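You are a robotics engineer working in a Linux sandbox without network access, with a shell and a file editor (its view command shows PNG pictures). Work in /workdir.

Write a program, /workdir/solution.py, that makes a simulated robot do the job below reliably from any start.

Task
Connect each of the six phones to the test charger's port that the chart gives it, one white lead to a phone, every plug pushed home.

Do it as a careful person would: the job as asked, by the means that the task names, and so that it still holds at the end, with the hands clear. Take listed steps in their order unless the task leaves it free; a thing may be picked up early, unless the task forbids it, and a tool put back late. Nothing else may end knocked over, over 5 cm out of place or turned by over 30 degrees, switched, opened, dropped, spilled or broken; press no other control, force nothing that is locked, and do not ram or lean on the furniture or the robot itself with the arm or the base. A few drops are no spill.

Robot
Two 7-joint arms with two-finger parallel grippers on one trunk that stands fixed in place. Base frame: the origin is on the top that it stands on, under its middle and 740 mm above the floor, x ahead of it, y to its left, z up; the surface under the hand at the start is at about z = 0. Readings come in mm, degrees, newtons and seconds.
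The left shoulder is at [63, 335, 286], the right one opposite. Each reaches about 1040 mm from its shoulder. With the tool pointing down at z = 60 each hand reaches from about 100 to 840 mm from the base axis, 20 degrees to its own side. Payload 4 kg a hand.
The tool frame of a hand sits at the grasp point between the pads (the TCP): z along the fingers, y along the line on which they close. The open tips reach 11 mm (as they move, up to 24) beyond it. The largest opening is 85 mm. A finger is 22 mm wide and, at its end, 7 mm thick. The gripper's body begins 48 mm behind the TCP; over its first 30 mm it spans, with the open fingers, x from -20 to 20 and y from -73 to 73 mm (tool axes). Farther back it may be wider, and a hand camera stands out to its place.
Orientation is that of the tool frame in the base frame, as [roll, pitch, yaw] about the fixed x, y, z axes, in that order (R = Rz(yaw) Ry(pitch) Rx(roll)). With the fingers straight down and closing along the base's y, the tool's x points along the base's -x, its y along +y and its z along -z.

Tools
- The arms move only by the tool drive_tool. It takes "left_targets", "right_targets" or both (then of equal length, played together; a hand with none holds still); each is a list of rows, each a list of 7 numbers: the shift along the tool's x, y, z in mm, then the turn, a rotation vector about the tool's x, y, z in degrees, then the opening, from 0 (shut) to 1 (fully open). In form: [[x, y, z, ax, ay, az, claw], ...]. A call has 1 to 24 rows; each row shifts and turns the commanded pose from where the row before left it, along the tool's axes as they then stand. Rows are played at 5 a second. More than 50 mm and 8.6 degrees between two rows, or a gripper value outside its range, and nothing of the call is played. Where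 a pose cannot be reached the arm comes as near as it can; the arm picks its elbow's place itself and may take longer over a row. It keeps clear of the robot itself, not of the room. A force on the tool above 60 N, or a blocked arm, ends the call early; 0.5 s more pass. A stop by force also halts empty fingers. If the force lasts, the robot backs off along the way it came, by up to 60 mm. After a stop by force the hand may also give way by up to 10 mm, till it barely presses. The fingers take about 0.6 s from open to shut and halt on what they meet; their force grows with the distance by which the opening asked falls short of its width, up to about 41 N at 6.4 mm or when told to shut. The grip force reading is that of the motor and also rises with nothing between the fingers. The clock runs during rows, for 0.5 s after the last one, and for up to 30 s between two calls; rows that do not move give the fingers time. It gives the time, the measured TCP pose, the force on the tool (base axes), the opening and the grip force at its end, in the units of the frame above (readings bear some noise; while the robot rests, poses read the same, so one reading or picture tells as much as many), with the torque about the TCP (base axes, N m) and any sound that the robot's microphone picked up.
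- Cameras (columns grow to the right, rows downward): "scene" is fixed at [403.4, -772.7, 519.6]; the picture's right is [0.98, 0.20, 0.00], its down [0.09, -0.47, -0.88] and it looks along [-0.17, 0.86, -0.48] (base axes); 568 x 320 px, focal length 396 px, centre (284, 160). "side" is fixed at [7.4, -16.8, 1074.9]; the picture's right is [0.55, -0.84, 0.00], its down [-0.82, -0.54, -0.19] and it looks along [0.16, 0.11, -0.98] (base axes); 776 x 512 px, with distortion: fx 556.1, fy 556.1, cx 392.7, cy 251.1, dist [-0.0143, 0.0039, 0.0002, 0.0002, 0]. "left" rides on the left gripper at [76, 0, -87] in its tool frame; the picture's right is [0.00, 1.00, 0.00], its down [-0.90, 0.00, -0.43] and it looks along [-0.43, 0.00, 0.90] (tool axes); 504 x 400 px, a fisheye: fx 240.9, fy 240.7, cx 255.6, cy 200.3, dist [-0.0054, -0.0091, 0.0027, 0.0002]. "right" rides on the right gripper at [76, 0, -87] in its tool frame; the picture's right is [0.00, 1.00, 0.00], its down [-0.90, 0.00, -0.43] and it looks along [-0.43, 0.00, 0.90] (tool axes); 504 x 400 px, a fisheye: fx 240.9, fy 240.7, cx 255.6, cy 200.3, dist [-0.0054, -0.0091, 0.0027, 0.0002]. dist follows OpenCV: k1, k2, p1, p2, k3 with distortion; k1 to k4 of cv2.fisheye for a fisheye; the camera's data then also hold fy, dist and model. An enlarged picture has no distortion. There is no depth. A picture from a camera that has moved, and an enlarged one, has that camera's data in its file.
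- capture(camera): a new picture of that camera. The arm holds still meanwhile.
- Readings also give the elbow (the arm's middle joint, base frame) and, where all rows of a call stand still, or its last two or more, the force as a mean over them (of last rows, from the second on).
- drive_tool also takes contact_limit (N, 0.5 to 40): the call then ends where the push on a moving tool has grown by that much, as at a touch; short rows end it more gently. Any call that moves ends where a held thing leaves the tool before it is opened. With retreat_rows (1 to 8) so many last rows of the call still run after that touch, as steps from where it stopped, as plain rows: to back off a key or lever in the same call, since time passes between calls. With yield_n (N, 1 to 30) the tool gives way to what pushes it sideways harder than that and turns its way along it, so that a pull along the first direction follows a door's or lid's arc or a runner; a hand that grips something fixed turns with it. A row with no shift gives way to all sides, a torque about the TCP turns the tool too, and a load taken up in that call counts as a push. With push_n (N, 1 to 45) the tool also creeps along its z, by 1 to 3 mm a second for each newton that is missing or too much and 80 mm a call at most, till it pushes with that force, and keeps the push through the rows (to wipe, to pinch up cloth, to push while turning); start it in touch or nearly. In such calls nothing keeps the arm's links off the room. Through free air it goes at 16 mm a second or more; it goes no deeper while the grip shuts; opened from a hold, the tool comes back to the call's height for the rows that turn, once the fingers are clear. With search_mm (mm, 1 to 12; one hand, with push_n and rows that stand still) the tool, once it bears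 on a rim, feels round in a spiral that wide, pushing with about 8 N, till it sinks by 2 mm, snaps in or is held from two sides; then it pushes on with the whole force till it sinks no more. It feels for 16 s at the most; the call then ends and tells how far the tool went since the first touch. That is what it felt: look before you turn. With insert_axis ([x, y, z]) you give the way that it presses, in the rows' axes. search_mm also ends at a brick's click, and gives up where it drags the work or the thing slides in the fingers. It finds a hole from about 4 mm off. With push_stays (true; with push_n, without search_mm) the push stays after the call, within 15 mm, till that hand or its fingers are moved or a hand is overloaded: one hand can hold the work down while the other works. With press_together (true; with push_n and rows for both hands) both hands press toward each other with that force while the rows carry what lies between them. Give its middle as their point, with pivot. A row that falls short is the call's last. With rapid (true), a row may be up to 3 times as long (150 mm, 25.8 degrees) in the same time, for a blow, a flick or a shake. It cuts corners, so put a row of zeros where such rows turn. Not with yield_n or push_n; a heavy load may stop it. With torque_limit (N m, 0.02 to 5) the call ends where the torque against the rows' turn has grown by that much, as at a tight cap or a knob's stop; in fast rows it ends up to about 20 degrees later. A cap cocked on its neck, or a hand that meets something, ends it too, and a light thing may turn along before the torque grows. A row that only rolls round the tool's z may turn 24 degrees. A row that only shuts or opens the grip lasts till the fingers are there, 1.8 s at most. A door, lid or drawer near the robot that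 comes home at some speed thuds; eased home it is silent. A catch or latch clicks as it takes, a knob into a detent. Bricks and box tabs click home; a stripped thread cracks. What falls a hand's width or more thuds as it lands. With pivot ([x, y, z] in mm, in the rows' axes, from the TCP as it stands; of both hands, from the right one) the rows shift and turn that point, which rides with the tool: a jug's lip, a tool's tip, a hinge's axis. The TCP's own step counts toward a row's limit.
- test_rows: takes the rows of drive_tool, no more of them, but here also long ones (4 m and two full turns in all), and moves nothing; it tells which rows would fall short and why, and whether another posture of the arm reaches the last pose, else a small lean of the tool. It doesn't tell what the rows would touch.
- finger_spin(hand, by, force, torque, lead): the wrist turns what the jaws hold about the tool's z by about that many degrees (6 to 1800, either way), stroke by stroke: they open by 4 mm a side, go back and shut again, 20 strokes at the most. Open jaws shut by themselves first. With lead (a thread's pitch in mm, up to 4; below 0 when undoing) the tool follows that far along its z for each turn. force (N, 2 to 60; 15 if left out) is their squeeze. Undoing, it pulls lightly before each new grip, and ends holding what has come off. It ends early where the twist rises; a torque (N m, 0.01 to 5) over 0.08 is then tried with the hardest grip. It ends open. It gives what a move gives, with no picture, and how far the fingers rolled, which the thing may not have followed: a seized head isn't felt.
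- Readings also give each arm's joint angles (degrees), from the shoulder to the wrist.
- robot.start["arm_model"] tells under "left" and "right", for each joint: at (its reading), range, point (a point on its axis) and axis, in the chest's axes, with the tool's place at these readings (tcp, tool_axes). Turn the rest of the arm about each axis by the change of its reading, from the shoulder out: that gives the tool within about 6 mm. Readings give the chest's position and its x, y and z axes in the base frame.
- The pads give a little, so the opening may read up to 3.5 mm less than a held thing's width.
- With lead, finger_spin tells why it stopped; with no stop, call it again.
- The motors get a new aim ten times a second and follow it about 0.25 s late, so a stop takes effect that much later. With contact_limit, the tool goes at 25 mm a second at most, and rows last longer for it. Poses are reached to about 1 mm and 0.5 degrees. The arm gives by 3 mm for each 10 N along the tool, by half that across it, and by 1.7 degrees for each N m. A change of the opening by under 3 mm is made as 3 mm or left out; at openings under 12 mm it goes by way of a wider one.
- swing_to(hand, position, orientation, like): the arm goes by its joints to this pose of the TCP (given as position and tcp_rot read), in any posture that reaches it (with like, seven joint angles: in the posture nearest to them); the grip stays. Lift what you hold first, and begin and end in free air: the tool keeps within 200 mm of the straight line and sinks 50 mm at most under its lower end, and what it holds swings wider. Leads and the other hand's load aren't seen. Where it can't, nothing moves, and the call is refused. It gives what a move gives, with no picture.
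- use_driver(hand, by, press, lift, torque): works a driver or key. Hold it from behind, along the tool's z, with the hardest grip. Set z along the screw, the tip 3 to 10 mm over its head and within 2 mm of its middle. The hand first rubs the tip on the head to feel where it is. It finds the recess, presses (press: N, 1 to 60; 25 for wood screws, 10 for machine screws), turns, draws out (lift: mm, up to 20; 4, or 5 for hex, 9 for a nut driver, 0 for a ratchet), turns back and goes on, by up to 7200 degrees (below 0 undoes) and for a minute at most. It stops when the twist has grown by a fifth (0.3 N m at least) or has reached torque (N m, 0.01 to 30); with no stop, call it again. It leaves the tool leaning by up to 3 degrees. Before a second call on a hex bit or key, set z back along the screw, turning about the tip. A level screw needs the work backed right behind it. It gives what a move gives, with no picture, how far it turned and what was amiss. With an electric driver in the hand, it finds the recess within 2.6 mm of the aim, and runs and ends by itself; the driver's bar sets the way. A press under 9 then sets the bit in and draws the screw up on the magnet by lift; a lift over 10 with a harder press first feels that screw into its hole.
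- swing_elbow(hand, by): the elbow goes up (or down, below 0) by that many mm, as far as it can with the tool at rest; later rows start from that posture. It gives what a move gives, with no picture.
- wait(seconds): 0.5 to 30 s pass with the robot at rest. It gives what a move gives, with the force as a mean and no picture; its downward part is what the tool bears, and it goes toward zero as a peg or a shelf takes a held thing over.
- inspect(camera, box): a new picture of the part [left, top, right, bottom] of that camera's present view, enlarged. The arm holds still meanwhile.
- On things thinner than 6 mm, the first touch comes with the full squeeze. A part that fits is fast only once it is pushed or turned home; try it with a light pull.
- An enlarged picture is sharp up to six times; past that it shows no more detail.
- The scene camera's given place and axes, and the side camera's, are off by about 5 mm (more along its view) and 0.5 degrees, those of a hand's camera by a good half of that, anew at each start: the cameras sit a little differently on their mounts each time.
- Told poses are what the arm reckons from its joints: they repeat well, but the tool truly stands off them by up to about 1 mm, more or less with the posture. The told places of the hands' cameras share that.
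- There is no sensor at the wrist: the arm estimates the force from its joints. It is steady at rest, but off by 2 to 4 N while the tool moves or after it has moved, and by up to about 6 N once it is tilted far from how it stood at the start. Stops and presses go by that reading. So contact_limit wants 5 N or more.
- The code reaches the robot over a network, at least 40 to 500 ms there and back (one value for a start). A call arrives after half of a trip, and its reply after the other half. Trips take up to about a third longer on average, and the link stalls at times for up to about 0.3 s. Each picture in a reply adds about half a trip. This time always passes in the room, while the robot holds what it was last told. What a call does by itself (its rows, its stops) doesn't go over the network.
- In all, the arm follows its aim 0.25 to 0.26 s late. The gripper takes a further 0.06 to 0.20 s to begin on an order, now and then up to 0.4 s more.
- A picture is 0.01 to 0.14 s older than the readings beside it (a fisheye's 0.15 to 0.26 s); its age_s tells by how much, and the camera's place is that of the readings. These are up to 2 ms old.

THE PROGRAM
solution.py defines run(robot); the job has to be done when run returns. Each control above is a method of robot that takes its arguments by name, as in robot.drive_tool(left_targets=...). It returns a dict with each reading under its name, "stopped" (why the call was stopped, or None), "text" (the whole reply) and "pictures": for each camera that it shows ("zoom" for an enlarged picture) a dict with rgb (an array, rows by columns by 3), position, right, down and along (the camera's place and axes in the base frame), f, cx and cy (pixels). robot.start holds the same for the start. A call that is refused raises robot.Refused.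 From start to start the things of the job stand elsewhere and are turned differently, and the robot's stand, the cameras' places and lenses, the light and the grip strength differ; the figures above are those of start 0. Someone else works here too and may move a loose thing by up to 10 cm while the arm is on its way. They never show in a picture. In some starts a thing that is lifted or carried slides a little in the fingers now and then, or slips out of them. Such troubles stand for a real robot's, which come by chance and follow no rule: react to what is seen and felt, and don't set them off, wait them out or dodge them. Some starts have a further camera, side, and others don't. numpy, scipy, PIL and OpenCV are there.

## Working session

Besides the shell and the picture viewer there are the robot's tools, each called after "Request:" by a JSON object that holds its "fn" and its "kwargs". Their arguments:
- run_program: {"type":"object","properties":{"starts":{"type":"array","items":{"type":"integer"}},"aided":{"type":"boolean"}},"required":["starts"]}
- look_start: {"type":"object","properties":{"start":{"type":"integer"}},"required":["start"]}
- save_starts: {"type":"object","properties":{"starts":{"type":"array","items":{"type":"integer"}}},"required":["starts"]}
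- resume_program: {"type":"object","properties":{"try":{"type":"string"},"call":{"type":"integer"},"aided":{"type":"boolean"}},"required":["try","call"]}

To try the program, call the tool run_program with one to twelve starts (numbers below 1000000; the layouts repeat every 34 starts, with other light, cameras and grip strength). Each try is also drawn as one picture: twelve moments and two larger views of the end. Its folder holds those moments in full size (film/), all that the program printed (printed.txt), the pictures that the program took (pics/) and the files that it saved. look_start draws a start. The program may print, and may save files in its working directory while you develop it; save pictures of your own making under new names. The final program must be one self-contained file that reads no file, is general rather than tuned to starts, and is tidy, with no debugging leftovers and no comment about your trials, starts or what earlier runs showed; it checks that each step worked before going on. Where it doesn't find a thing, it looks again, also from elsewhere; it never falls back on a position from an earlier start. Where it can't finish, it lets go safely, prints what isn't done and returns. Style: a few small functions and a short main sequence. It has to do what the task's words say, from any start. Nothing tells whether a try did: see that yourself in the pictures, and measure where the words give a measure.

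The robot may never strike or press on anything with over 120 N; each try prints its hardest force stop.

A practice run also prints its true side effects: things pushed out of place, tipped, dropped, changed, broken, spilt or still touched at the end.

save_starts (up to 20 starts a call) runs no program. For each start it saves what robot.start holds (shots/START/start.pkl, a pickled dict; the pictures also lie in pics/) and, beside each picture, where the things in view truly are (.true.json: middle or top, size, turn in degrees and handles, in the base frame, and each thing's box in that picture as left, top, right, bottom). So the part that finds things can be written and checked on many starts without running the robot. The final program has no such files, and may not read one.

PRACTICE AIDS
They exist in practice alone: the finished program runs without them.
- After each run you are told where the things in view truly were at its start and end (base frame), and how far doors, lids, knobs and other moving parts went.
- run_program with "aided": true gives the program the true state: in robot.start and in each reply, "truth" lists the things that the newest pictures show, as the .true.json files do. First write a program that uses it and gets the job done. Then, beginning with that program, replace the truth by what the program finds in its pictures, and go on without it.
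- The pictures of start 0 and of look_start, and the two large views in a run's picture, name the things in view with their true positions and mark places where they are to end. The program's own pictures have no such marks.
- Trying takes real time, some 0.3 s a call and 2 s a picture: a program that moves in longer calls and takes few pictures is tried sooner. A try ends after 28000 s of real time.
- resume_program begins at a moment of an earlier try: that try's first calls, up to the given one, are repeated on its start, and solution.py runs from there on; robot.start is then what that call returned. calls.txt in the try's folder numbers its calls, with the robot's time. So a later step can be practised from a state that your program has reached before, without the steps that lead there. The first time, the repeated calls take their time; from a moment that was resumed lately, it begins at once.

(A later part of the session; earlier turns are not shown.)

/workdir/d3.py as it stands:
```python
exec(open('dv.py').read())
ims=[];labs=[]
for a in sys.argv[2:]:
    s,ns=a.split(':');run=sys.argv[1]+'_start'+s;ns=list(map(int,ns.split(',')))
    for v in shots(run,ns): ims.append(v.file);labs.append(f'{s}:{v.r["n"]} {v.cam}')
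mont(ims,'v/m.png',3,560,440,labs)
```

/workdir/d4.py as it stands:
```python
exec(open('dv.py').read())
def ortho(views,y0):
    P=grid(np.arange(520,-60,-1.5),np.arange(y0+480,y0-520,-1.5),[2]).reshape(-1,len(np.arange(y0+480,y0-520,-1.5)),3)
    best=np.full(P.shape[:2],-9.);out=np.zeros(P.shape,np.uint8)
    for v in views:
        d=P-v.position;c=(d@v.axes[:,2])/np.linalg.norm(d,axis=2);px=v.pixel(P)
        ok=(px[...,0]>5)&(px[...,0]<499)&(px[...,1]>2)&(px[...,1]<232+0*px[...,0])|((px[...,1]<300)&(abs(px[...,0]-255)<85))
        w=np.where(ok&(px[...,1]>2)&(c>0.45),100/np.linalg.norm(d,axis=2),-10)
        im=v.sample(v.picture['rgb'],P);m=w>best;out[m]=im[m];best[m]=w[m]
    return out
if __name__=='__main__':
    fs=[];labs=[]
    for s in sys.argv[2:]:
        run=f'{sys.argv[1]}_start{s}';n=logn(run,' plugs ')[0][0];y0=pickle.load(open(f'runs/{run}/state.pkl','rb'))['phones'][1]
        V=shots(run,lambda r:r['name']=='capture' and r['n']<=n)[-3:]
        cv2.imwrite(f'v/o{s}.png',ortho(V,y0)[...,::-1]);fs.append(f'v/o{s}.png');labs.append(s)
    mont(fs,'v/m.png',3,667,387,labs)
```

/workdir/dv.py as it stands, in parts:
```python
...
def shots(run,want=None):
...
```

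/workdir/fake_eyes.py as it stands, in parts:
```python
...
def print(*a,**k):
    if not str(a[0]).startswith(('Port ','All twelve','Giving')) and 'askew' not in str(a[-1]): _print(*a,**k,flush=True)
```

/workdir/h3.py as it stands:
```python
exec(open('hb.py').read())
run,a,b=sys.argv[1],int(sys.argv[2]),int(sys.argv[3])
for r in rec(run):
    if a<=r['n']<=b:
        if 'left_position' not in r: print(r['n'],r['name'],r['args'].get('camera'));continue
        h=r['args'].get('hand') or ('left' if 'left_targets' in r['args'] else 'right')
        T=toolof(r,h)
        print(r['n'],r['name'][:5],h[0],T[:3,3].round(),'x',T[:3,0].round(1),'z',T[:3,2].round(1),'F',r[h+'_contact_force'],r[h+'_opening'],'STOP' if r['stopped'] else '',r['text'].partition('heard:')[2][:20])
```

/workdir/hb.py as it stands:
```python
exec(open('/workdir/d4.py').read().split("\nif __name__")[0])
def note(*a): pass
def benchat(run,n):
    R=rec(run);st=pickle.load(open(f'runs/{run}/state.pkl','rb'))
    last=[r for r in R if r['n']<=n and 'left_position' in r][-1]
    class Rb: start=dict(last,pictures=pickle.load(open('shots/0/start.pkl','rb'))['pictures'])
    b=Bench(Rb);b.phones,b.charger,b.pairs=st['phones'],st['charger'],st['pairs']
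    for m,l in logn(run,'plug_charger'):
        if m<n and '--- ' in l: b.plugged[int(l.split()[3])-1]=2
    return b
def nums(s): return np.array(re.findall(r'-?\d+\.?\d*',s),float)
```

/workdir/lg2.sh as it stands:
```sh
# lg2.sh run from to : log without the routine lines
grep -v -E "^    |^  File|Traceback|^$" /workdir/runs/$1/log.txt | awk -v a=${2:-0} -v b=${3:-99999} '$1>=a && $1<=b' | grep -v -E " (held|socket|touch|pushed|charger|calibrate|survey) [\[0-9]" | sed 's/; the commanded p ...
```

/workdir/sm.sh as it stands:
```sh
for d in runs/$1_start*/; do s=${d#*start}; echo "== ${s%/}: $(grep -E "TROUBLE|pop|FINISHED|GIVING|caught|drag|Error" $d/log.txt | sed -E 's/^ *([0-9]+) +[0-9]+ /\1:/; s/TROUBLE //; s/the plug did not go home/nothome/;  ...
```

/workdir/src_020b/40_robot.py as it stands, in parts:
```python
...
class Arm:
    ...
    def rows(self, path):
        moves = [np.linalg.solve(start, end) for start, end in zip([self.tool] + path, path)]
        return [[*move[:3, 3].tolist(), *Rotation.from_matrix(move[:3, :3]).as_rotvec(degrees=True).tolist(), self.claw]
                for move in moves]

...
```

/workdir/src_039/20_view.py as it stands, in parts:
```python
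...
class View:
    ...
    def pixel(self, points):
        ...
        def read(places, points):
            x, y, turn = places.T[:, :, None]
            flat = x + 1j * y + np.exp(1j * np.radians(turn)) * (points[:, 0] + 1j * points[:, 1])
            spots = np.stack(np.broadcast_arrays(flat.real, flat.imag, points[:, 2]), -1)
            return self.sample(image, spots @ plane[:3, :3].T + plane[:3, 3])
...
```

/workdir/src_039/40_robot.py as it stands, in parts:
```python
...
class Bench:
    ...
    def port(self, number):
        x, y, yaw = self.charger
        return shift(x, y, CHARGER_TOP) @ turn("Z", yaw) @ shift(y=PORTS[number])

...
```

Request:
{"fn": "run_program", "kwargs": {"starts": [168,169,170,171,172,173,174,175,176,177,181,189]}}

```text
start 168: the program ran to its end; ended at 1302 s after 585 calls; force stops 0; side effects: none; picture: runs/039_start168/film.png
truly, at the start (base frame, mm): white charging lead middle [96.0, 166.0, 2.0]; charging lead plug middle [141.0, 65.0, 4.0], turned 35.0 degrees; charging lead plug middle [175.0, 89.0, 4.0], turned 35.0 degrees; white charging lead middle [242.0, 218.0, 2.0]; charging lead plug middle [231.0, 108.0, 4.0], turned 6.0 degrees; charging lead plug middle [273.0, 113.0, 4.0], turned 6.0 degrees; white charging lead middle [320.0, 288.0, 2.0]; charging lead plug middle [314.0, 178.0, 4.0], turned 8.0 degrees; charging lead plug middle [355.0, 184.0, 4.0], turned 8.0 degrees; white charging lead middle [220.0, -318.0, 2.0]; charging lead plug middle [207.0, -208.0, 4.0], turned -4.0 degrees; charging lead plug middle [249.0, -211.0, 4.0], turned -4.0 degrees; white charging lead middle [204.0, -216.0, 3.0]; charging lead plug middle [165.0, -113.0, 4.0], turned 10.0 degrees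; charging lead plug middle [206.0, -105.0, 4.0], turned 10.0 degrees; white charging lead middle [366.0, -332.0, 2.0]
truly, at the end (base frame, mm): white charging lead middle [398.0, 49.0, 107.0]; charging lead plug middle [370.0, -33.0, 51.0], turned -97.0 degrees; charging lead plug middle [467.0, 35.0, 159.0], turned 89.0 degrees; white charging lead middle [442.0, 93.0, 165.0]; charging lead plug middle [467.0, 195.0, 159.0], turned 93.0 degrees; charging lead plug middle [381.0, 50.0, 51.0], turned -97.0 degrees; white charging lead middle [428.0, 162.0, 120.0]; charging lead plug middle [386.0, 92.0, 51.0], turned -95.0 degrees; charging lead plug middle [467.0, 115.0, 159.0], turned 87.0 degrees; white charging lead middle [426.0, -63.0, 116.0]; charging lead plug middle [467.0, -125.0, 159.0], turned -91.0 degrees; charging lead plug middle [359.0, -116.0, 51.0], turned 84.0 degrees; white charging lead middle [391.0, -177.0, 115.0]; charging lead plug middle [364.0, -75.0, 51.0], turned 83.0 degrees; charging lead plug middle [466.0, -205.0, 159.0], turned -88.0 degrees; white charging lead middle [431.0, 39.0, 153.0]

start 169: the program ran to its end; ended at 1537 s after 614 calls; force stops 0; side effects: none; picture: runs/039_start169/film.png
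truly, at the start (base frame, mm): white charging lead middle [194.0, 292.0, 2.0]; charging lead plug middle [120.0, 211.0, 4.0], turned -31.0 degrees; charging lead plug middle [156.0, 189.0, 4.0], turned -31.0 degrees; white charging lead middle [302.0, 345.0, 2.0]; charging lead plug middle [224.0, 271.0, 4.0], turned -34.0 degrees; charging lead plug middle [255.0, 242.0, 4.0], turned -34.0 degrees; white charging lead middle [385.0, 354.0, 2.0]; charging lead plug middle [336.0, 254.0, 4.0], turned -15.0 degrees; charging lead plug middle [376.0, 247.0, 4.0], turned -13.0 degrees; white charging lead middle [224.0, -184.0, 3.0]; charging lead plug middle [188.0, -79.0, 4.0], turned 9.0 degrees; charging lead plug middle [230.0, -74.0, 4.0], turned 8.0 degrees; white charging lead middle [213.0, -259.0, 3.0]; charging lead plug middle [180.0, -153.0, 4.0], turned 5.0 degrees; charging lead plug middle [221.0, -150.0, 4.0], turned 5.0 degrees; white charging lead middle [260.0, -244.0, 4.0]
truly, at the end (base frame, mm): white charging lead middle [353.0, 116.0, 108.0]; charging lead plug middle [330.0, 46.0, 51.0], turned -92.0 degrees; charging lead plug middle [416.0, 86.0, 160.0], turned 88.0 degrees; white charging lead middle [389.0, 149.0, 170.0]; charging lead plug middle [417.0, 246.0, 159.0], turned 93.0 degrees; charging lead plug middle [335.0, 130.0, 51.0], turned -93.0 degrees; white charging lead middle [384.0, 112.0, 117.0]; charging lead plug middle [417.0, 165.0, 159.0], turned 93.0 degrees; charging lead plug middle [337.0, 173.0, 52.0], turned -95.0 degrees; white charging lead middle [350.0, -108.0, 116.0]; charging lead plug middle [328.0, 3.0, 52.0], turned 88.0 degrees; charging lead plug middle [417.0, -155.0, 159.0], turned -89.0 degrees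; white charging lead middle [386.0, 90.0, 112.0]; charging lead plug middle [417.0, 5.0, 159.0], turned -91.0 degrees; charging lead plug middle [332.0, 88.0, 51.0], turned 89.0 degrees; white charging lead middle [366.0, -112.0, 116.0]

start 170: the program ran to its end; ended at 1518 s after 593 calls; force stops 0; side effects: none; picture: runs/039_start170/film.png
truly, at the start (base frame, mm): white charging lead middle [184.0, 283.0, 2.0]; charging lead plug middle [154.0, 182.0, 4.0], turned -16.0 degrees; charging lead plug middle [194.0, 170.0, 4.0], turned -16.0 degrees; white charging lead middle [239.0, 362.0, 2.0]; charging lead plug middle [210.0, 256.0, 4.0], turned -4.0 degrees; charging lead plug middle [252.0, 252.0, 4.0], turned -4.0 degrees; white charging lead middle [379.0, 320.0, 2.0]; charging lead plug middle [306.0, 240.0, 4.0], turned -34.0 degrees; charging lead plug middle [341.0, 216.0, 4.0], turned -34.0 degrees; white charging lead middle [82.0, -174.0, 2.0]; charging lead plug middle [97.0, -65.0, 4.0], turned -19.0 degrees; charging lead plug middle [136.0, -79.0, 4.0], turned -19.0 degrees; white charging lead middle [217.0, -187.0, 2.0]; charging lead plug middle [185.0, -81.0, 4.0], turned 6.0 degrees; charging lead plug middle [227.0, -77.0, 4.0], turned 6.0 degrees; white charging lead middle [315.0, -290.0, 2.0]
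truly, at the end (base frame, mm): white charging lead middle [385.0, 82.0, 135.0]; charging lead plug middle [332.0, 45.0, 52.0], turned -91.0 degrees; charging lead plug middle [417.0, 5.0, 159.0], turned 87.0 degrees; white charging lead middle [350.0, 202.0, 112.0]; charging lead plug middle [333.0, 88.0, 51.0], turned -89.0 degrees; charging lead plug middle [417.0, 245.0, 159.0], turned 90.0 degrees; white charging lead middle [370.0, 205.0, 115.0]; charging lead plug middle [334.0, 130.0, 51.0], turned -89.0 degrees; charging lead plug middle [417.0, 165.0, 159.0], turned 87.0 degrees; white charging lead middle [361.0, -81.0, 109.0]; charging lead plug middle [417.0, -155.0, 159.0], turned -91.0 degrees; charging lead plug middle [330.0, -38.0, 51.0], turned 89.0 degrees; white charging lead middle [352.0, -26.0, 122.0]; charging lead plug middle [417.0, -75.0, 159.0], turned -93.0 degrees; charging lead plug middle [330.0, -80.0, 51.0], turned 89.0 degrees; white charging lead middle [378.0, 13.0, 186.0]

start 171: the program ran to its end; ended at 1285 s after 585 calls; force stops 0; side effects: none; picture: runs/039_start171/film.png
truly, at the start (base frame, mm): white charging lead middle [167.0, 331.0, 2.0]; charging lead plug middle [169.0, 221.0, 4.0], turned 12.0 degrees; charging lead plug middle [210.0, 229.0, 4.0], turned 12.0 degrees; white charging lead middle [255.0, 413.0, 2.0]; charging lead plug middle [278.0, 306.0, 4.0], turned 23.0 degrees; charging lead plug middle [316.0, 322.0, 4.0], turned 23.0 degrees; white charging lead middle [420.0, 436.0, 2.0]; charging lead plug middle [384.0, 332.0, 4.0], turned -8.0 degrees; charging lead plug middle [425.0, 326.0, 4.0], turned -8.0 degrees; white charging lead middle [193.0, -71.0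, 4.0]; charging lead plug middle [155.0, 35.0, 4.0], turned 1.0 degrees; charging lead plug middle [197.0, 36.0, 4.0], turned 1.0 degrees; white charging lead middle [223.0, -151.0, 2.0]; charging lead plug middle [157.0, -62.0, 4.0], turned 26.0 degrees; charging lead plug middle [195.0, -44.0, 4.0], turned 26.0 degrees; white charging lead middle [385.0, -245.0, 2.0]
truly, at the end (base frame, mm): white charging lead middle [403.0, 164.0, 122.0]; charging lead plug middle [370.0, 87.0, 51.0], turned -98.0 degrees; charging lead plug middle [467.0, 135.0, 159.0], turned 87.0 degrees; white charging lead middle [408.0, 272.0, 108.0]; charging lead plug middle [385.0, 170.0, 51.0], turned -98.0 degrees; charging lead plug middle [467.0, 295.0, 159.0], turned 89.0 degrees; white charging lead middle [429.0, 180.0, 110.0]; charging lead plug middle [467.0, 215.0, 159.0], turned 93.0 degrees; charging lead plug middle [392.0, 211.0, 51.0], turned -100.0 degrees; white charging lead middle [433.0, -10.0, 119.0]; charging lead plug middle [467.0, -105.0, 159.0], turned -92.0 degrees; charging lead plug middle [363.0, 45.0, 51.0], turned 81.0 degrees; white charging lead middle [426.0, 47.0, 128.0]; charging lead plug middle [467.0, -25.0, 159.0], turned -93.0 degrees; charging lead plug middle [356.0, 4.0, 51.0], turned 81.0 degrees; white charging lead middle [435.0, 137.0, 118.0]

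start 172: the program ran to its end; ended at 1870 s after 715 calls; force stops 0; side effects: none; picture: runs/039_start172/film.png
truly, at the start (base frame, mm): white charging lead middle [63.0, 153.0, 2.0]; charging lead plug middle [89.0, 46.0, 4.0], turned 25.0 degrees; charging lead plug middle [127.0, 64.0, 4.0], turned 25.0 degrees; white charging lead middle [266.0, 251.0, 2.0]; charging lead plug middle [223.0, 147.0, 4.0], turned -12.0 degrees; charging lead plug middle [264.0, 143.0, 4.0], turned -9.0 degrees; white charging lead middle [331.0, 276.0, 2.0]; charging lead plug middle [309.0, 171.0, 4.0], turned 1.0 degrees; charging lead plug middle [350.0, 167.0, 4.0], turned 5.0 degrees; white charging lead middle [167.0, -179.0, 3.0]; charging lead plug middle [92.0, -98.0, 4.0], turned 32.0 degrees; charging lead plug middle [128.0, -75.0, 4.0], turned 31.0 degrees; white charging lead middle [213.0, -222.0, 3.0]; charging lead plug middle [188.0, -115.0, 4.0], turned 3.0 degrees; charging lead plug middle [230.0, -113.0, 4.0], turned 3.0 degrees; white charging lead middle [418.0, -300.0, 2.0]
truly, at the end (base frame, mm): white charging lead middle [424.0, 36.0, 130.0]; charging lead plug middle [354.0, -4.0, 51.0], turned -87.0 degrees; charging lead plug middle [467.0, -44.0, 159.0], turned 87.0 degrees; white charging lead middle [426.0, 86.0, 165.0]; charging lead plug middle [467.0, 195.0, 159.0], turned 93.0 degrees; charging lead plug middle [354.0, 38.0, 51.0], turned -90.0 degrees; white charging lead middle [406.0, 154.0, 120.0]; charging lead plug middle [354.0, 81.0, 51.0], turned -87.0 degrees; charging lead plug middle [467.0, 115.0, 159.0], turned 87.0 degrees; white charging lead middle [425.0, -107.0, 134.0]; charging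 lead plug middle [355.0, -88.0, 51.0], turned -88.0 degrees; charging lead plug middle [467.0, -205.0, 159.0], turned 87.0 degrees; white charging lead middle [422.0, -180.0, 123.0]; charging lead plug middle [356.0, -130.0, 51.0], turned 90.0 degrees; charging lead plug middle [468.0, -125.0, 159.0], turned -87.0 degrees; white charging lead middle [390.0, 49.0, 122.0]

start 173: the program ran to its end; ended at 1741 s after 644 calls; force stops 0; side effects: none; picture: runs/039_start173/film.png
truly, at the start (base frame, mm): white charging lead middle [101.0, 597.0, 2.0]; charging lead plug middle [131.0, 491.0, 4.0], turned 27.0 degrees; charging lead plug middle [169.0, 510.0, 4.0], turned 27.0 degrees; white charging lead middle [246.0, 672.0, 2.0]; charging lead plug middle [189.0, 578.0, 4.0], turned -21.0 degrees; charging lead plug middle [228.0, 563.0, 4.0], turned -21.0 degrees; white charging lead middle [344.0, 715.0, 2.0]; charging lead plug middle [386.0, 613.0, 4.0], turned 33.0 degrees; charging lead plug middle [421.0, 636.0, 4.0], turned 33.0 degrees; white charging lead middle [76.0, 140.0, 2.0]; charging lead plug middle [126.0, 239.0, 4.0], turned -38.0 degrees; charging lead plug middle [159.0, 213.0, 4.0], turned -38.0 degrees; white charging lead middle [251.0, 88.0, 2.0]; charging lead plug middle [268.0, 197.0, 4.0], turned -20.0 degrees; charging lead plug middle [307.0, 183.0, 4.0], turned -20.0 degrees; white charging lead middle [393.0, 84.0, 2.0]
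truly, at the end (base frame, mm): white charging lead middle [414.0, 467.0, 116.0]; charging lead plug middle [375.0, 380.0, 51.0], turned -77.0 degrees; charging lead plug middle [466.0, 435.0, 159.0], turned 88.0 degrees; white charging lead middle [393.0, 575.0, 115.0]; charging lead plug middle [359.0, 463.0, 51.0], turned -78.0 degrees; charging lead plug middle [467.0, 595.0, 160.0], turned 92.0 degrees; white charging lead middle [419.0, 568.0, 118.0]; charging lead plug middle [351.0, 504.0, 51.0], turned -79.0 degrees; white charging lead middle [407.0, 234.0, 109.0]; charging lead plug middle [384.0, 339.0, 51.0], turned 102.0 degrees; charging lead plug middle [467.0, 195.0, 159.0], turned -90.0 degrees; white charging lead middle [436.0, 349.0, 133.0]; charging lead plug middle [467.0, 275.0, 159.0], turned -93.0 degrees; charging lead plug middle [392.0, 297.0, 51.0], turned 101.0 degrees; white charging lead middle [424.0, 443.0, 135.0]; charging lead plug middle [467.0, 355.0, 159.0], turned -93.0 degrees

start 174: the program ran to its end; ended at 1326 s after 573 calls; force stops 0; side effects: none; picture: runs/039_start174/film.png
truly, at the start (base frame, mm): white charging lead middle [145.0, 407.0, 2.0]; charging lead plug middle [162.0, 298.0, 4.0], turned 20.0 degrees; charging lead plug middle [201.0, 312.0, 4.0], turned 20.0 degrees; white charging lead middle [263.0, 359.0, 2.0]; charging lead plug middle [245.0, 250.0, 4.0], turned 2.0 degrees; charging lead plug middle [287.0, 252.0, 4.0], turned 2.0 degrees; white charging lead middle [417.0, 382.0, 2.0]; charging lead plug middle [383.0, 279.0, 4.0], turned -11.0 degrees; charging lead plug middle [424.0, 271.0, 4.0], turned -11.0 degrees; white charging lead middle [164.0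, -148.0, 2.0]; charging lead plug middle [178.0, -39.0, 4.0], turned -18.0 degrees; charging lead plug middle [218.0, -52.0, 4.0], turned -18.0 degrees; white charging lead middle [257.0, -146.0, 2.0]; charging lead plug middle [263.0, -35.0, 4.0], turned -14.0 degrees; charging lead plug middle [304.0, -46.0, 4.0], turned -14.0 degrees; white charging lead middle [427.0, -209.0, 2.0]
truly, at the end (base frame, mm): white charging lead middle [396.0, 157.0, 123.0]; charging lead plug middle [372.0, 74.0, 52.0], turned -88.0 degrees; charging lead plug middle [468.0, 135.0, 159.0], turned 87.0 degrees; white charging lead middle [434.0, 193.0, 168.0]; charging lead plug middle [467.0, 295.0, 159.0], turned 93.0 degrees; charging lead plug middle [373.0, 158.0, 51.0], turned -90.0 degrees; white charging lead middle [431.0, 150.0, 126.0]; charging lead plug middle [467.0, 215.0, 159.0], turned 93.0 degrees; charging lead plug middle [373.0, 201.0, 51.0], turned -92.0 degrees; white charging lead middle [437.0, -16.0, 116.0]; charging lead plug middle [467.0, -105.0, 159.0], turned -91.0 degrees; charging lead plug middle [371.0, 32.0, 51.0], turned 90.0 degrees; white charging lead middle [428.0, 43.0, 129.0]; charging lead plug middle [467.0, -24.0, 159.0], turned -93.0 degrees; charging lead plug middle [371.0, -10.0, 51.0], turned 90.0 degrees; white charging lead middle [427.0, 131.0, 129.0]

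start 175: the program ran to its end; ended at 1505 s after 659 calls; force stops 0; side effects: none; picture: runs/039_start175/film.png
truly, at the start (base frame, mm): white charging lead middle [226.0, 240.0, 3.0]; charging lead plug middle [210.0, 144.0, 4.0], turned -19.0 degrees; charging lead plug middle [250.0, 130.0, 4.0], turned -19.0 degrees; white charging lead middle [172.0, 313.0, 2.0]; charging lead plug middle [168.0, 203.0, 4.0], turned 9.0 degrees; charging lead plug middle [210.0, 210.0, 4.0], turned 9.0 degrees; white charging lead middle [275.0, 326.0, 2.0]; charging lead plug middle [287.0, 216.0, 4.0], turned 18.0 degrees; charging lead plug middle [327.0, 229.0, 4.0], turned 18.0 degrees; white charging lead middle [44.0, -187.0, 2.0]; charging lead plug middle [83.0, -84.0, 4.0], turned -31.0 degrees; charging lead plug middle [119.0, -106.0, 4.0], turned -31.0 degrees; white charging lead middle [224.0, -204.0, 2.0]; charging lead plug middle [198.0, -97.0, 4.0], turned 3.0 degrees; charging lead plug middle [240.0, -95.0, 4.0], turned 3.0 degrees; white charging lead middle [394.0, -271.0, 2.0]
truly, at the end (base frame, mm): white charging lead middle [393.0, 176.0, 109.0]; charging lead plug middle [417.0, 244.0, 159.0], turned 91.0 degrees; charging lead plug middle [341.0, 102.0, 51.0], turned -95.0 degrees; white charging lead middle [389.0, 212.0, 116.0]; charging lead plug middle [346.0, 144.0, 51.0], turned -93.0 degrees; charging lead plug middle [419.0, 165.0, 159.0], turned 87.0 degrees; white charging lead middle [354.0, 101.0, 111.0]; charging lead plug middle [333.0, 20.0, 51.0], turned -95.0 degrees; charging lead plug middle [417.0, 85.0, 159.0], turned 89.0 degrees; white charging lead middle [389.0, -72.0, 110.0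]; charging lead plug middle [417.0, -155.0, 159.0], turned -91.0 degrees; charging lead plug middle [328.0, -23.0, 51.0], turned 84.0 degrees; white charging lead middle [380.0, -12.0, 127.0]; charging lead plug middle [417.0, -75.0, 159.0], turned -93.0 degrees; charging lead plug middle [324.0, -66.0, 51.0], turned 84.0 degrees; white charging lead middle [384.0, 85.0, 117.0]

start 176: the program ran to its end; ended at 1360 s after 596 calls; force stops 0; side effects: none; picture: runs/039_start176/film.png
truly, at the start (base frame, mm): white charging lead middle [105.0, 197.0, 2.0]; charging lead plug middle [135.0, 91.0, 4.0], turned 27.0 degrees; charging lead plug middle [172.0, 110.0, 4.0], turned 27.0 degrees; white charging lead middle [250.0, 272.0, 2.0]; charging lead plug middle [209.0, 170.0, 4.0], turned -11.0 degrees; charging lead plug middle [251.0, 162.0, 4.0], turned -11.0 degrees; white charging lead middle [339.0, 347.0, 2.0]; charging lead plug middle [365.0, 240.0, 4.0], turned 25.0 degrees; charging lead plug middle [403.0, 257.0, 4.0], turned 25.0 degrees; white charging lead middle [208.0, -231.0, 2.0]; charging lead plug middle [156.0, -134.0, 4.0], turned 17.0 degrees; charging lead plug middle [197.0, -121.0, 4.0], turned 17.0 degrees; white charging lead middle [296.0, -250.0, 2.0]; charging lead plug middle [286.0, -140.0, 4.0], turned -5.0 degrees; charging lead plug middle [327.0, -144.0, 4.0], turned -5.0 degrees; white charging lead middle [387.0, -248.0, 2.0]
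truly, at the end (base frame, mm): white charging lead middle [388.0, 108.0, 122.0]; charging lead plug middle [369.0, 26.0, 51.0], turned -81.0 degrees; charging lead plug middle [467.0, 85.0, 159.0], turned 88.0 degrees; white charging lead middle [427.0, 144.0, 166.0]; charging lead plug middle [467.0, 245.0, 159.0], turned 93.0 degrees; charging lead plug middle [358.0, 110.0, 51.0], turned -83.0 degrees; white charging lead middle [425.0, 107.0, 119.0]; charging lead plug middle [467.0, 165.0, 159.0], turned 93.0 degrees; charging lead plug middle [353.0, 152.0, 51.0], turned -84.0 degrees; white charging lead middle [401.0, -117.0, 112.0]; charging lead plug middle [375.0, -15.0, 51.0], turned 99.0 degrees; charging lead plug middle [467.0, -155.0, 159.0], turned -89.0 degrees; white charging lead middle [431.0, -2.0, 129.0]; charging lead plug middle [467.0, -75.0, 159.0], turned -93.0 degrees; charging lead plug middle [380.0, -56.0, 51.0], turned 99.0 degrees; white charging lead middle [424.0, 90.0, 127.0]

start 177: the program ran to its end; ended at 1411 s after 576 calls; force stops 0; side effects: none; picture: runs/039_start177/film.png
truly, at the start (base frame, mm): white charging lead middle [184.0, 178.0, 2.0]; charging lead plug middle [116.0, 91.0, 4.0], turned -27.0 degrees; charging lead plug middle [154.0, 72.0, 4.0], turned -27.0 degrees; white charging lead middle [285.0, 163.0, 4.0]; charging lead plug middle [226.0, 69.0, 4.0], turned 11.0 degrees; charging lead plug middle [267.0, 77.0, 4.0], turned 11.0 degrees; white charging lead middle [337.0, 237.0, 2.0]; charging lead plug middle [253.0, 165.0, 4.0], turned -39.0 degrees; charging lead plug middle [286.0, 139.0, 4.0], turned -39.0 degrees; white charging lead middle [224.0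, -227.0, 2.0]; charging lead plug middle [191.0, -122.0, 4.0], turned 7.0 degrees; charging lead plug middle [233.0, -117.0, 4.0], turned 7.0 degrees; white charging lead middle [319.0, -232.0, 2.0]; charging lead plug middle [282.0, -128.0, 4.0], turned 8.0 degrees; charging lead plug middle [324.0, -122.0, 4.0], turned 8.0 degrees; white charging lead middle [405.0, -317.0, 2.0]
truly, at the end (base frame, mm): white charging lead middle [397.0, 160.0, 114.0]; charging lead plug middle [387.0, 49.0, 51.0], turned -84.0 degrees; charging lead plug middle [467.0, 195.0, 159.0], turned 90.0 degrees; white charging lead middle [397.0, 49.0, 117.0]; charging lead plug middle [467.0, 35.0, 159.0], turned 90.0 degrees; charging lead plug middle [392.0, -35.0, 53.0], turned 93.0 degrees; white charging lead middle [426.0, 163.0, 118.0]; charging lead plug middle [385.0, 91.0, 51.0], turned -85.0 degrees; charging lead plug middle [467.0, 115.0, 159.0], turned 87.0 degrees; white charging lead middle [445.0, -124.0, 111.0]; charging lead plug middle [467.0, -205.0, 159.0], turned -91.0 degrees; charging lead plug middle [394.0, -77.0, 51.0], turned 93.0 degrees; white charging lead middle [437.0, -58.0, 129.0]; charging lead plug middle [468.0, -125.0, 159.0], turned -93.0 degrees; charging lead plug middle [396.0, -119.0, 51.0], turned 93.0 degrees; white charging lead middle [433.0, 44.0, 142.0]

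start 181: the program ran to its end; ended at 2548 s after 892 calls; force stops 0; side effects: none; picture: runs/039_start181/film.png
truly, at the start (base frame, mm): white charging lead middle [123.0, 542.0, 2.0]; charging lead plug middle [118.0, 432.0, 4.0], turned 8.0 degrees; charging lead plug middle [159.0, 439.0, 4.0], turned 8.0 degrees; white charging lead middle [221.0, 515.0, 2.0]; charging lead plug middle [201.0, 407.0, 4.0], turned 0.0 degrees; charging lead plug middle [243.0, 407.0, 4.0], turned 0.0 degrees; white charging lead middle [427.0, 613.0, 2.0]; charging lead plug middle [372.0, 518.0, 4.0], turned -19.0 degrees; charging lead plug middle [411.0, 504.0, 4.0], turned -19.0 degrees; white charging lead middle [284.0, -54.0, 3.0]; charging lead plug middle [261.0, 47.0, 4.0], turned 0.0 degrees; charging lead plug middle [303.0, 46.0, 4.0], turned 0.0 degrees; white charging lead middle [222.0, 29.0, 2.0]; charging lead plug middle [190.0, 135.0, 4.0], turned 6.0 degrees; charging lead plug middle [232.0, 139.0, 4.0], turned 6.0 degrees; white charging lead middle [389.0, -44.0, 2.0]
truly, at the end (base frame, mm): white charging lead middle [424.0, 206.0, 138.0]; charging lead plug middle [354.0, 246.0, 51.0], turned -91.0 degrees; charging lead plug middle [467.0, 96.0, 159.0], turned 87.0 degrees; white charging lead middle [426.0, 245.0, 126.0]; charging lead plug middle [353.0, 204.0, 51.0], turned -90.0 degrees; charging lead plug middle [467.0, 175.0, 159.0], turned 87.0 degrees; white charging lead middle [418.0, 359.0, 131.0]; charging lead plug middle [467.0, 415.0, 159.0], turned 93.0 degrees; charging lead plug middle [357.0, 414.0, 51.0], turned -90.0 degrees; white charging lead middle [421.0, 266.0, 116.0]; charging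 lead plug middle [354.0, 288.0, 51.0], turned 88.0 degrees; charging lead plug middle [467.0, 335.0, 159.0], turned -88.0 degrees; white charging lead middle [423.0, 340.0, 127.0]; charging lead plug middle [467.0, 256.0, 159.0], turned -93.0 degrees; charging lead plug middle [355.0, 330.0, 51.0], turned 90.0 degrees; white charging lead middle [394.0, 480.0, 112.0]

start 189: the program ran to its end; ended at 2407 s after 889 calls; force stops 0; side effects: none; picture: runs/039_start189/film.png
truly, at the start (base frame, mm): white charging lead middle [241.0, 167.0, 3.0]; charging lead plug middle [276.0, 61.0, 4.0], turned 30.0 degrees; charging lead plug middle [312.0, 84.0, 4.0], turned 27.0 degrees; white charging lead middle [262.0, 209.0, 4.0]; charging lead plug middle [180.0, 138.0, 4.0], turned -37.0 degrees; charging lead plug middle [211.0, 109.0, 4.0], turned -38.0 degrees; white charging lead middle [301.0, 272.0, 3.0]; charging lead plug middle [308.0, 161.0, 4.0], turned 12.0 degrees; charging lead plug middle [344.0, 173.0, 4.0], turned 14.0 degrees; white charging lead middle [227.0, -264.0, 3.0]; charging lead plug middle [171.0, -165.0, 4.0], turned 23.0 degrees; charging lead plug middle [211.0, -160.0, 4.0], turned 26.0 degrees; white charging lead middle [230.0, -191.0, 14.0]; charging lead plug middle [213.0, -85.0, 7.0], turned -145.0 degrees; charging lead plug middle [255.0, -86.0, 7.0], turned 124.0 degrees; white charging lead middle [436.0, -316.0, 2.0]
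truly, at the end (base frame, mm): white charging lead middle [416.0, 60.0, 118.0]; charging lead plug middle [390.0, -29.0, 51.0], turned -87.0 degrees; charging lead plug middle [468.0, 35.0, 159.0], turned 87.0 degrees; white charging lead middle [377.0, 154.0, 125.0]; charging lead plug middle [389.0, 56.0, 51.0], turned 88.0 degrees; charging lead plug middle [467.0, 195.0, 159.0], turned 90.0 degrees; white charging lead middle [428.0, 167.0, 122.0]; charging lead plug middle [388.0, 98.0, 51.0], turned -87.0 degrees; charging lead plug middle [467.0, 115.0, 159.0], turned 87.0 degrees; white charging lead middle [436.0, -176.0, 123.0]; charging lead plug middle [392.0, -113.0, 51.0], turned 91.0 degrees; charging lead plug middle [467.0, -125.0, 159.0], turned -87.0 degrees; white charging lead middle [448.0, 34.0, 113.0]; charging lead plug middle [389.0, 13.0, 51.0], turned -89.0 degrees; charging lead plug middle [467.0, -45.0, 159.0], turned -92.0 degrees; white charging lead middle [402.0, -170.0, 104.0]
```

```bash
cd /workdir; bash sm.sh 039 30; ls runs/039_start177 runs/039_start177/film | head -40 | tr '\n' ' '
```

```text
== 168: 583:FIN (2 2 2 2 2 2) 0|
== 169: 510:drag|614:FIN (2 2 2 2 2 2) 0|
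== 170: 379:caught [331.1 4.0 163.8] [0.30 1.9 -1.30]|592:FIN (2 2 2 2 2 2) 0|
== 171: 585:FIN (2 2 2 2 2 2) 0|
== 172: 516:drag|536:5 take_lead it no longer lies there|571:drag|644:5 plug_phone nothome|690:5 plug_charger nothome|714:FIN (2 2 2 2 2 2) 0|
== 173: 240:drag|551:5 take_lead the fingers did not get the plug|644:FIN (2 2 2 2 2 2) 0|
== 174: 573:FIN (2 2 2 2 2 2) 0|
== 175: 62:1 plug_phone nothome|106:caught low [347.6 144.2 107.7] [-0.60 -1.8 0.50]|237:drag|259:drag|417:caught low [416.4 6.1 217.7] [-1.50 -1.00 1.50]|514:caught low [416.7 -74.2 194.5] [-1.10 -1.20 0.80]|547:caught low [321.1 -62.0 106.8] [-1.7 -2.4 1.50]|550:caught low [322.5 -62.7 110.9] [-3.6 -1.30 3.9]|647:caught low [328.6 -20.5 73.3] [-2.0 -1.7 4.0]|659:FIN (2 2 2 2 2 2) 0|
== 176: 247:caught low [466.3 85.5 199.0] [4.6 0.80 0.90]|483:caught low [379.4 -53.2 76.3] [2.3 -1.40 0.30]|594:FIN (2 2 2 2 2 2) 0|
== 177: 280:caught low [391.1 -35.0 77.0] [-0.50 -2.3 -2.0]|283:caught low [388.7 -37.2 75.7] [1.50 -2.4 -2.7]|575:FIN (2 2 2 2 2 2) 0|
== 181: 133:drag|152:drag|174:2 take_lead the fingers did not get the plug|195:drag|310:4 take_lead it no longer lies there|341:4 take_lead the fingers did not get the plug|454:3 take_lead stopped in row 5 (right hand): the held thing left the|568:6 take_lead the fingers did not get the plug|689:5 take_lead it no longer lies there|720:5 take_lead it no longer lies there|763:drag|795:5 take_lead it no longer lies there|892:FIN (2 2 2 2 2 2) 0|
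== 189: 157:2 plug_phone nothome|175:2 plug_phone nothome|193:2 plug_phone nothome|257:caught low [463.9 195.8 169.0] [0.50 -1.00 0.00]|608:5 take_lead it no longer lies there|648:drag|705:5 plug_phone askew|722:5 pass_back the right hand did not get the plug|733:5 pass_back the right hand did not get the plug|744:5 pass_back the right hand did not get the plug|815:5 plug_phone nothome|861:5 plug_charger nothome|888:FIN (2 2 2 2 2 2) 0|
runs/039_start177: calls.txt film film.png log.txt pics printed.txt rec.pkl solution.py state.pkl  runs/039_start177/film: 00_0s.png 01_53s.png 02_104s.png 03_149s.png 04_219s.png 05_314s.png 06_487s.png 07_699s.png 08_866s.png 09_1015s.png 10_1260s.png 11_1411s.png 
```

```bash
cd /workdir && bash lg2.sh 039_start177 268 292 120; python3 h3.py 039_start177 274 290 | cut -c1-125; grep -E "[0-9] charger \[" runs/039_start177/log.txt | tr '\n' '|'; python3 d3.py 039 177:$(grep -E "[0-9] charger \[" runs/039_start177/log.txt | awk '{print $1}' | tail -3 | paste -sd,)
```

```text
274 687 close [-0.39 0.33 0.00] 3.12
278 692 ! heard: snap
280 696 caught low [391.1 -35.0 77.0] [-0.50 -2.3 -2.0]
283 700 caught low [388.7 -37.2 75.7] [1.50 -2.4 -2.7]
291 723 --- 3 take_lead
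274 inspect left
275 drive l [392. -35.  82.] x [-1.  -0.1 -0. ] z [ 0. -0. -1.] F [0.3, -1.9, 0.5] 12.9  
276 drive l [393. -36.  82.] x [-1.  -0.1  0. ] z [-0.  0. -1.] F [2.0, -2.2, 0.9] 12.9  
277 drive l [393. -36.  78.] x [-1.  -0.1 -0. ] z [ 0.  0. -1.] F [2.4, -2.2, 0.3] 12.9 STOP 
278 drive l [392. -36.  74.] x [-1.  -0.1 -0. ] z [ 0. -0. -1.] F [2.0, -1.3, 9.3] 12.9   snap
279 drive l [392. -36.  73.] x [-1.  -0.1 -0. ] z [ 0. -0. -1.] F [0.6, -3.1, -1.1] 33.4  
280 drive l [391. -35.  77.] x [-1.  -0.1  0. ] z [-0. -0. -1.] F [-0.5, -2.3, -2.0] 33.4 STOP 
281 drive l [392. -35.  75.] x [-1.  -0.1  0. ] z [-0. -0. -1.] F [0.7, -1.5, -0.5] 33.4  
282 drive l [390. -37.  73.] x [-1.  -0.1  0. ] z [-0. -0. -1.] F [-0.1, -5.5, -3.7] 55.1  
283 drive l [389. -37.  76.] x [-1.  -0.1  0. ] z [-0. -0. -1.] F [1.5, -2.4, -2.7] 55.1 STOP 
284 drive l [389. -37.  74.] x [-1.  -0.1  0. ] z [-0. -0. -1.] F [0.8, -1.6, -0.5] 55.5  
285 drive l [389. -37.  74.] x [-1.  -0.1  0. ] z [-0. -0. -1.] F [0.7, -0.8, 1.6] 18.6  
286 drive l [392. -37. 123.] x [-1.  -0.1 -0. ] z [ 0. -0. -1.] F [0.2, -0.4, 0.2] 18.6  
287 drive l [392. -36. 122.] x [-1.  -0.1  0. ] z [-0.  0. -1.] F [1.2, -1.3, 0.9] 18.6  
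288 drive l [392. -36. 192.] x [-1.  -0.1 -0. ] z [ 0.  0. -1.] F [0.2, -1.1, 0.5] 18.2  
289 drive l [392. -36. 263.] x [-1.  -0.1 -0. ] z [ 0.  0. -1.] F [0.2, -2.2, -0.9] 18.2  
290 drive l [392. -36. 291.] x [-1.  -0.1 -0. ] z [ 0.  0. -1.] F [-0.1, -1.0, 1.5] 18.2  
  9    19 charger [389.8 -19.3 3.4] 5.50| 75   184 charger [390.1 -15.9 3.1] 5.24|168   418 charger [390.1 -16.4 4.1] 5.25|266   678 charger [388.4 -19.9 3.2] 5.29|370   916 charger [389.1 -18.1 3.6] 5.19|461  1138 charger [389.1 -19.3 3.7] 5.10|553  1357 charger [388.4 -19.3 3.9] 4.97|
```

```bash
cd /workdir && python3 - <<'E'
exec(open('hb.py').read())
run='039_start177';b=benchat(run,560);P=b.port(3)[:3,3]+[0,0,12]
R=rec(run);ns=[r['n'] for r in R if r['n']>280 and r['name'] in('inspect','capture') and r['args']['camera']!='side']
best=[]
for v in shots(run,ns):
    p=v.pixel(P[None])[0];h,w=v.picture['rgb'].shape[:2]
    d=(P-v.position);c=d@v.axes[:,2]
    if c>0 and 20<p[0]<w-20 and 20<p[1]<h-20:
        sc=v.picture['f']/np.linalg.norm(d);best.append((sc,v.r['n'],v,p,abs(d[2])/np.linalg.norm(d)))
best.sort(key=lambda t:-t[0]*(1.2-t[4]))
tiles=[]
for sc,n,v,p,_ in best[:8]:
    r=int(sc*55);im=cv2.getRectSubPix(v.picture['rgb'],(2*r,2*r),tuple(map(float,p)));im=cv2.resize(im,(380,380),interpolation=cv2.INTER_CUBIC)
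    cv2.putText(im,str(n),(5,20),0,.6,(255,0,0),2);tiles.append(im)
while len(tiles)<8: tiles.append(tiles[0]*0)
cv2.imwrite('v/m.png',np.vstack([np.hstack(tiles[:4]),np.hstack(tiles[4:])])[...,::-1])
E
```

```text
(no output)
```

View /workdir/v/m.png

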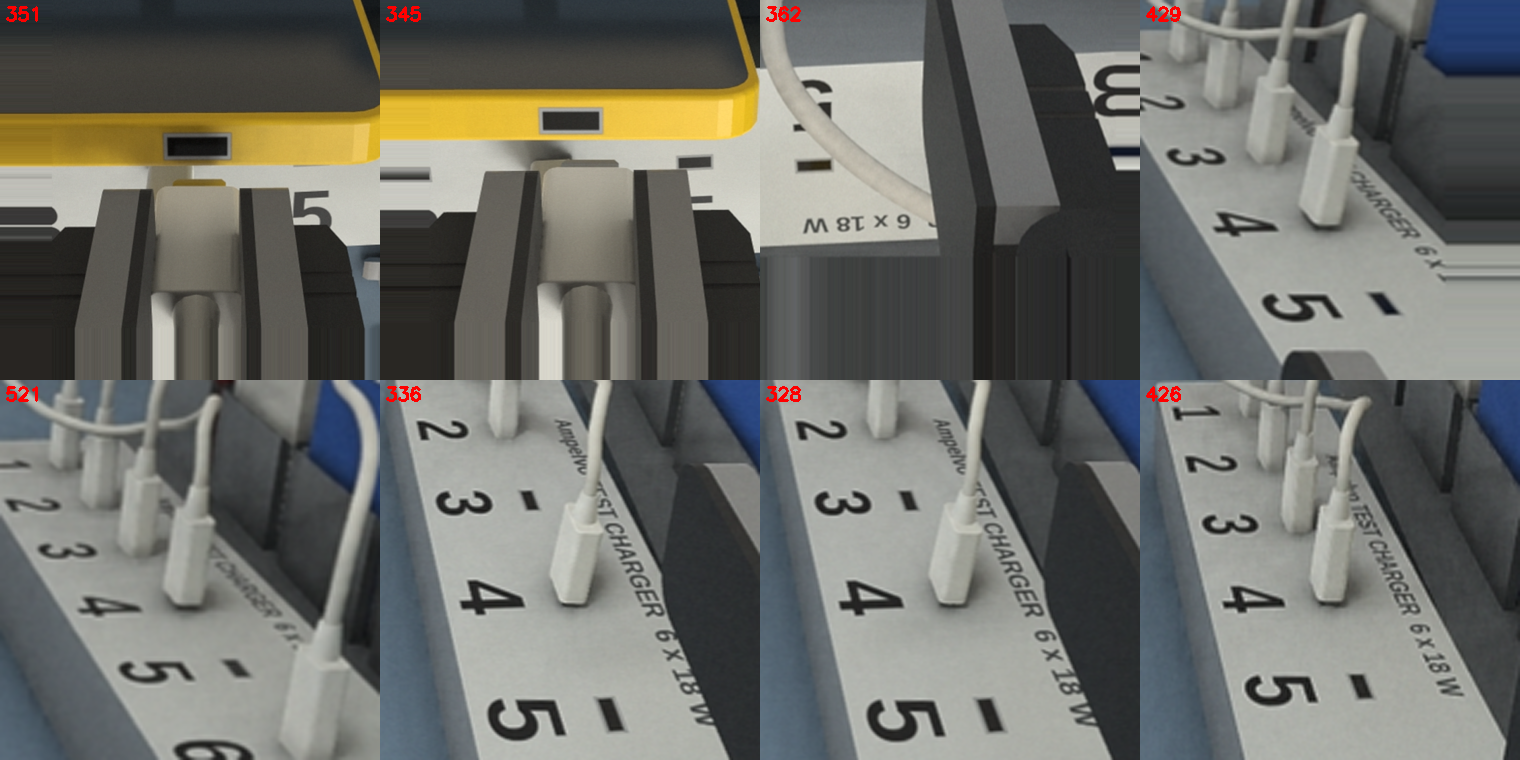

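```bash
cd /workdir; python3 - <<'E'
exec(open('hb.py').read())
import glob
R=rec('024_start20')
t=[r for r in R if r.get('truth')][-1]['truth'];print(t[1] if len(t)>1 else t)
odd={'037':{144:['2p'],146:['5c'],147:['5p'],148:['2p'],149:['1p'],150:['1c','6c'],152:['4c','6c'],153:['1c','5c'],154:['4p']},
'038':{157:['2c','5p','6c'],158:['6c'],161:['4c','6c'],162:['5c'],163:['4c','6c'],164:['4c','1c'],167:['4p']},'039':{169:['4p','1c','5c'],170:['3c'],173:['2p'],174:['4c'],177:['4c']}}
A=[];B=[]
for tag,d in odd.items():
  for f in sorted(glob.glob(f'runs/{tag}_*/log.txt')):
    s=int(f.split('start')[1].split('/')[0]);L=open(f).read().splitlines()
    for i,l in enumerate(L):
        if ' --- ' in l: key=l.split()[3]+l.split()[4][5:6]
        if ' touch ' in l: tz=-nums(l)[4]
        if 'heard: snap' in l:
            v=nums(L[i+1]);c=any('caught' in m for m in L[i+1:i+4])
            row=(s,key,round(tz,1),int(v[2]),round(-v[5],1),round(np.hypot(v[3],v[4]),1),c)
            (A if key in d.get(s,[]) else B).append(row)
print('odd');[print(*a,end=' | ') for a in A]
for k in 'pc':
  X=np.array([b[2:] for b in B if b[1][1]==k],float);print('\nrest',k,len(X),np.percentile(X,[5,25,50,75,95],axis=0).round(1).T.tolist(),X[:,4].mean())
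E
```

```text
{'name': 'charging lead plug', 'centre': [376.0, -21.0, 51.0], 'size': [13.0, 8.0, 38.0], 'yaw': -97.0, 'tilt': 1, 'foot_top_z': [32.0, 70.0]}
odd
144 2p 5.0 14 1.7 0.5 False | 146 5c 5.3 14 1.7 0.5 False | 147 5p 5.1 14 2.3 0.5 False | 148 2p 4.7 14 1.6 0.8 False | 149 1p 4.7 14 1.7 1.3 False | 150 1c 4.6 14 1.7 0.3 False | 150 6c 5.6 20 1.9 0.2 False | 152 4c 5.8 20 1.3 0.3 False | 152 6c 5.7 26 0.2 0.2 False | 153 1c 5.1 14 1.6 0.3 False | 153 5c 5.3 14 1.7 0.6 False | 154 4p 4.8 14 1.9 1.5 False | 157 2c 4.9 14 1.7 0.5 False | 157 6c 5.5 20 0.2 0.6 False | 157 5p 5.9 14 1.6 0.7 False | 158 6c 4.5 14 1.3 0.7 True | 161 4c 4.5 14 1.8 1.1 False | 161 6c 4.5 14 0.7 0.5 True | 162 5c 5.1 14 1.6 1.0 False | 163 4c 6.1 14 1.6 0.7 False | 163 6c 6.5 26 -0.1 1.0 True | 164 1c 5.8 20 2.0 0.3 False | 164 4c 5.1 14 2.1 0.6 False | 167 4p 5.2 14 2.1 0.9 False | 169 1c 5.1 14 1.9 0.4 False | 169 4p 5.0 14 1.8 1.4 False | 169 5c 4.9 14 1.5 0.5 False | 170 3c 4.3 14 1.5 0.4 False | 173 2p 4.6 14 2.0 1.4 False | 174 4c 4.2 14 2.0 0.2 False | 177 4c 5.3 14 1.9 0.2 True | 
rest p 207 [[5.0, 5.5, 5.8, 6.1, 6.4], [14.0, 20.0, 20.0, 20.0, 26.0], [0.2, 0.4, 0.6, 0.8, 1.8], [0.2, 0.5, 0.7, 0.9, 1.3], [0.0, 0.0, 0.0, 0.0, 1.0]] 0.06280193236714976

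rest c 194 [[4.3, 4.8, 5.3, 5.7, 6.2], [14.0, 20.0, 20.0, 20.0, 26.0], [0.1, 0.4, 0.5, 0.8, 1.4], [0.2, 0.4, 0.6, 0.8, 1.1], [0.0, 0.0, 0.0, 0.0, 1.0]] 0.061855670103092786
```

```bash
cd /workdir && cat > i5.py <<'E'
exec(open('hb.py').read())
for run,n in [a.split(':') for a in sys.argv[1:]]:
    n=int(n);print('==',run,n)
    for r in rec(run):
        if n-3<=r['n']<=n+4 and 'left_position' in r:
            a=r['args'];rows=np.array(a.get('left_targets',[[0]*7]))
            print(r['n'],np.array(r['left_position']),r['left_contact_force'],r['left_opening'],'rows',len(rows),round(rows[:,2].sum(),1),{k:v for k,v in a.items() if k in('push_n',)} or '',(r['stopped'] or '')[:60])
E
python3 i5.py 037_start144:454 038_start163:473 038_start157:577 038_start161:523
```

```text
== 037_start144 454
451 [ 469.9 -124.6  187.5] [-1.0, 2.4, 19.7] 12.9 rows 4 0.0 {'push_n': 20} 
452 [ 469.9 -125.2  184.3] [-2.5, 1.2, 25.6] 12.9 rows 4 0.0 {'push_n': 26} 
453 [ 470.  -124.9  184.2] [-1.7, -0.9, -0.6] 33.9 rows 2 0.0  
454 [ 467.3 -123.6  173.1] [-0.7, -1.1, 1.2] 33.9 rows 23 -49.6  stopped in row 3 (left hand): the force on the tool changed 
455 [ 467.7 -123.5  172.8] [-0.9, -1.3, 3.9] 33.9 rows 1 3.0  
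456 [ 467.6 -123.2  173.3] [-1.7, -2.3, -1.2] 56.0 rows 2 0.0  
457 [ 469.6 -124.9  221.6] [0.7, 0.1, 2.0] 56.0 rows 24 -51.9  
458 [ 469.8 -125.   230.3] [-1.2, -1.2, 0.6] 56.0 rows 4 -8.7  
== 038_start163 473
470 [ 370.3 -104.9   78.4] [-5.2, 4.6, 20.6] 12.7 rows 4 -0.0 {'push_n': 20} 
471 [ 371.1 -104.9   73.6] [-4.7, 3.5, 21.8] 12.7 rows 4 -0.0 {'push_n': 26} 
472 [ 371.  -104.8   73.5] [-1.7, -0.3, 1.4] 33.5 rows 2 0.0  
473 [ 369.6 -102.8   69.3] [-0.7, 1.4, -1.1] 33.5 rows 23 -50.2  stopped in row 6 (left hand): the force on the tool changed 
474 [ 369.5 -102.8   66.2] [-0.8, 0.1, -0.4] 33.5 rows 1 3.0  
475 [ 369.7 -102.8   67.1] [-0.7, 0.8, -0.2] 55.5 rows 2 0.0  
476 [ 370.2 -105.1  120.1] [-1.6, 2.1, -1.5] 55.5 rows 24 -52.3  
477 [ 370.2 -105.5  123.8] [-1.9, 1.8, -2.8] 55.5 rows 2 -4.4  
== 038_start157 577
574 [373.8 -60.3  77.9] [0.3, 2.9, 19.0] 12.9 rows 4 0.0 {'push_n': 20} 
575 [373.9 -60.3  74.2] [0.5, 3.6, 25.2] 12.9 rows 4 0.0 {'push_n': 26} 
576 [373.8 -60.2  74.2] [-0.4, -0.5, 0.6] 33.9 rows 2 0.0  
577 [371.3 -59.2  67.2] [0.3, -0.4, 1.6] 33.9 rows 23 -49.5  stopped in row 3 (left hand): the force on the tool changed 
578 [371.  -59.6  65.3] [1.4, -0.5, 3.6] 33.9 rows 1 3.0  
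579 [371.  -61.   64.5] [1.8, -3.7, 1.6] 55.3 rows 2 0.0  
580 [371.6 -58.8 117.2] [0.7, -0.4, -0.7] 56.0 rows 24 -52.7  
581 [371.7 -58.7 123. ] [0.7, -1.0, -0.6] 56.0 rows 3 -6.6  
== 038_start161 523
520 [343.6 301.1  79.9] [0.1, -1.5, 0.1] 12.8 rows 1 7.2  stopped in row 1 (left hand): the force on the tool changed 
521 [343.1 301.1  76.1] [-4.2, -1.4, 9.0] 12.8 rows 4 0.0 {'push_n': 14} 
522 [342.8 301.   75.7] [-2.8, -2.5, -1.6] 33.5 rows 2 0.0  
523 [342.8 301.6  82. ] [-1.3, -2.0, -4.5] 33.5 rows 23 -49.7  stopped in row 7 (left hand): the force on the tool changed 
524 [342.9 301.7  79.7] [-1.2, -1.6, 0.1] 34.0 rows 1 3.0  
525 [342.8 301.7  79.7] [-1.1, -1.4, 0.3] 56.0 rows 2 0.0  
526 [343.5 301.8 125.5] [-0.6, -1.0, -0.2] 56.0 rows 21 -45.7  
527 [343.7 300.9 125.5] [-0.3, -1.2, -0.7] 56.0 rows 1 0.1  
```

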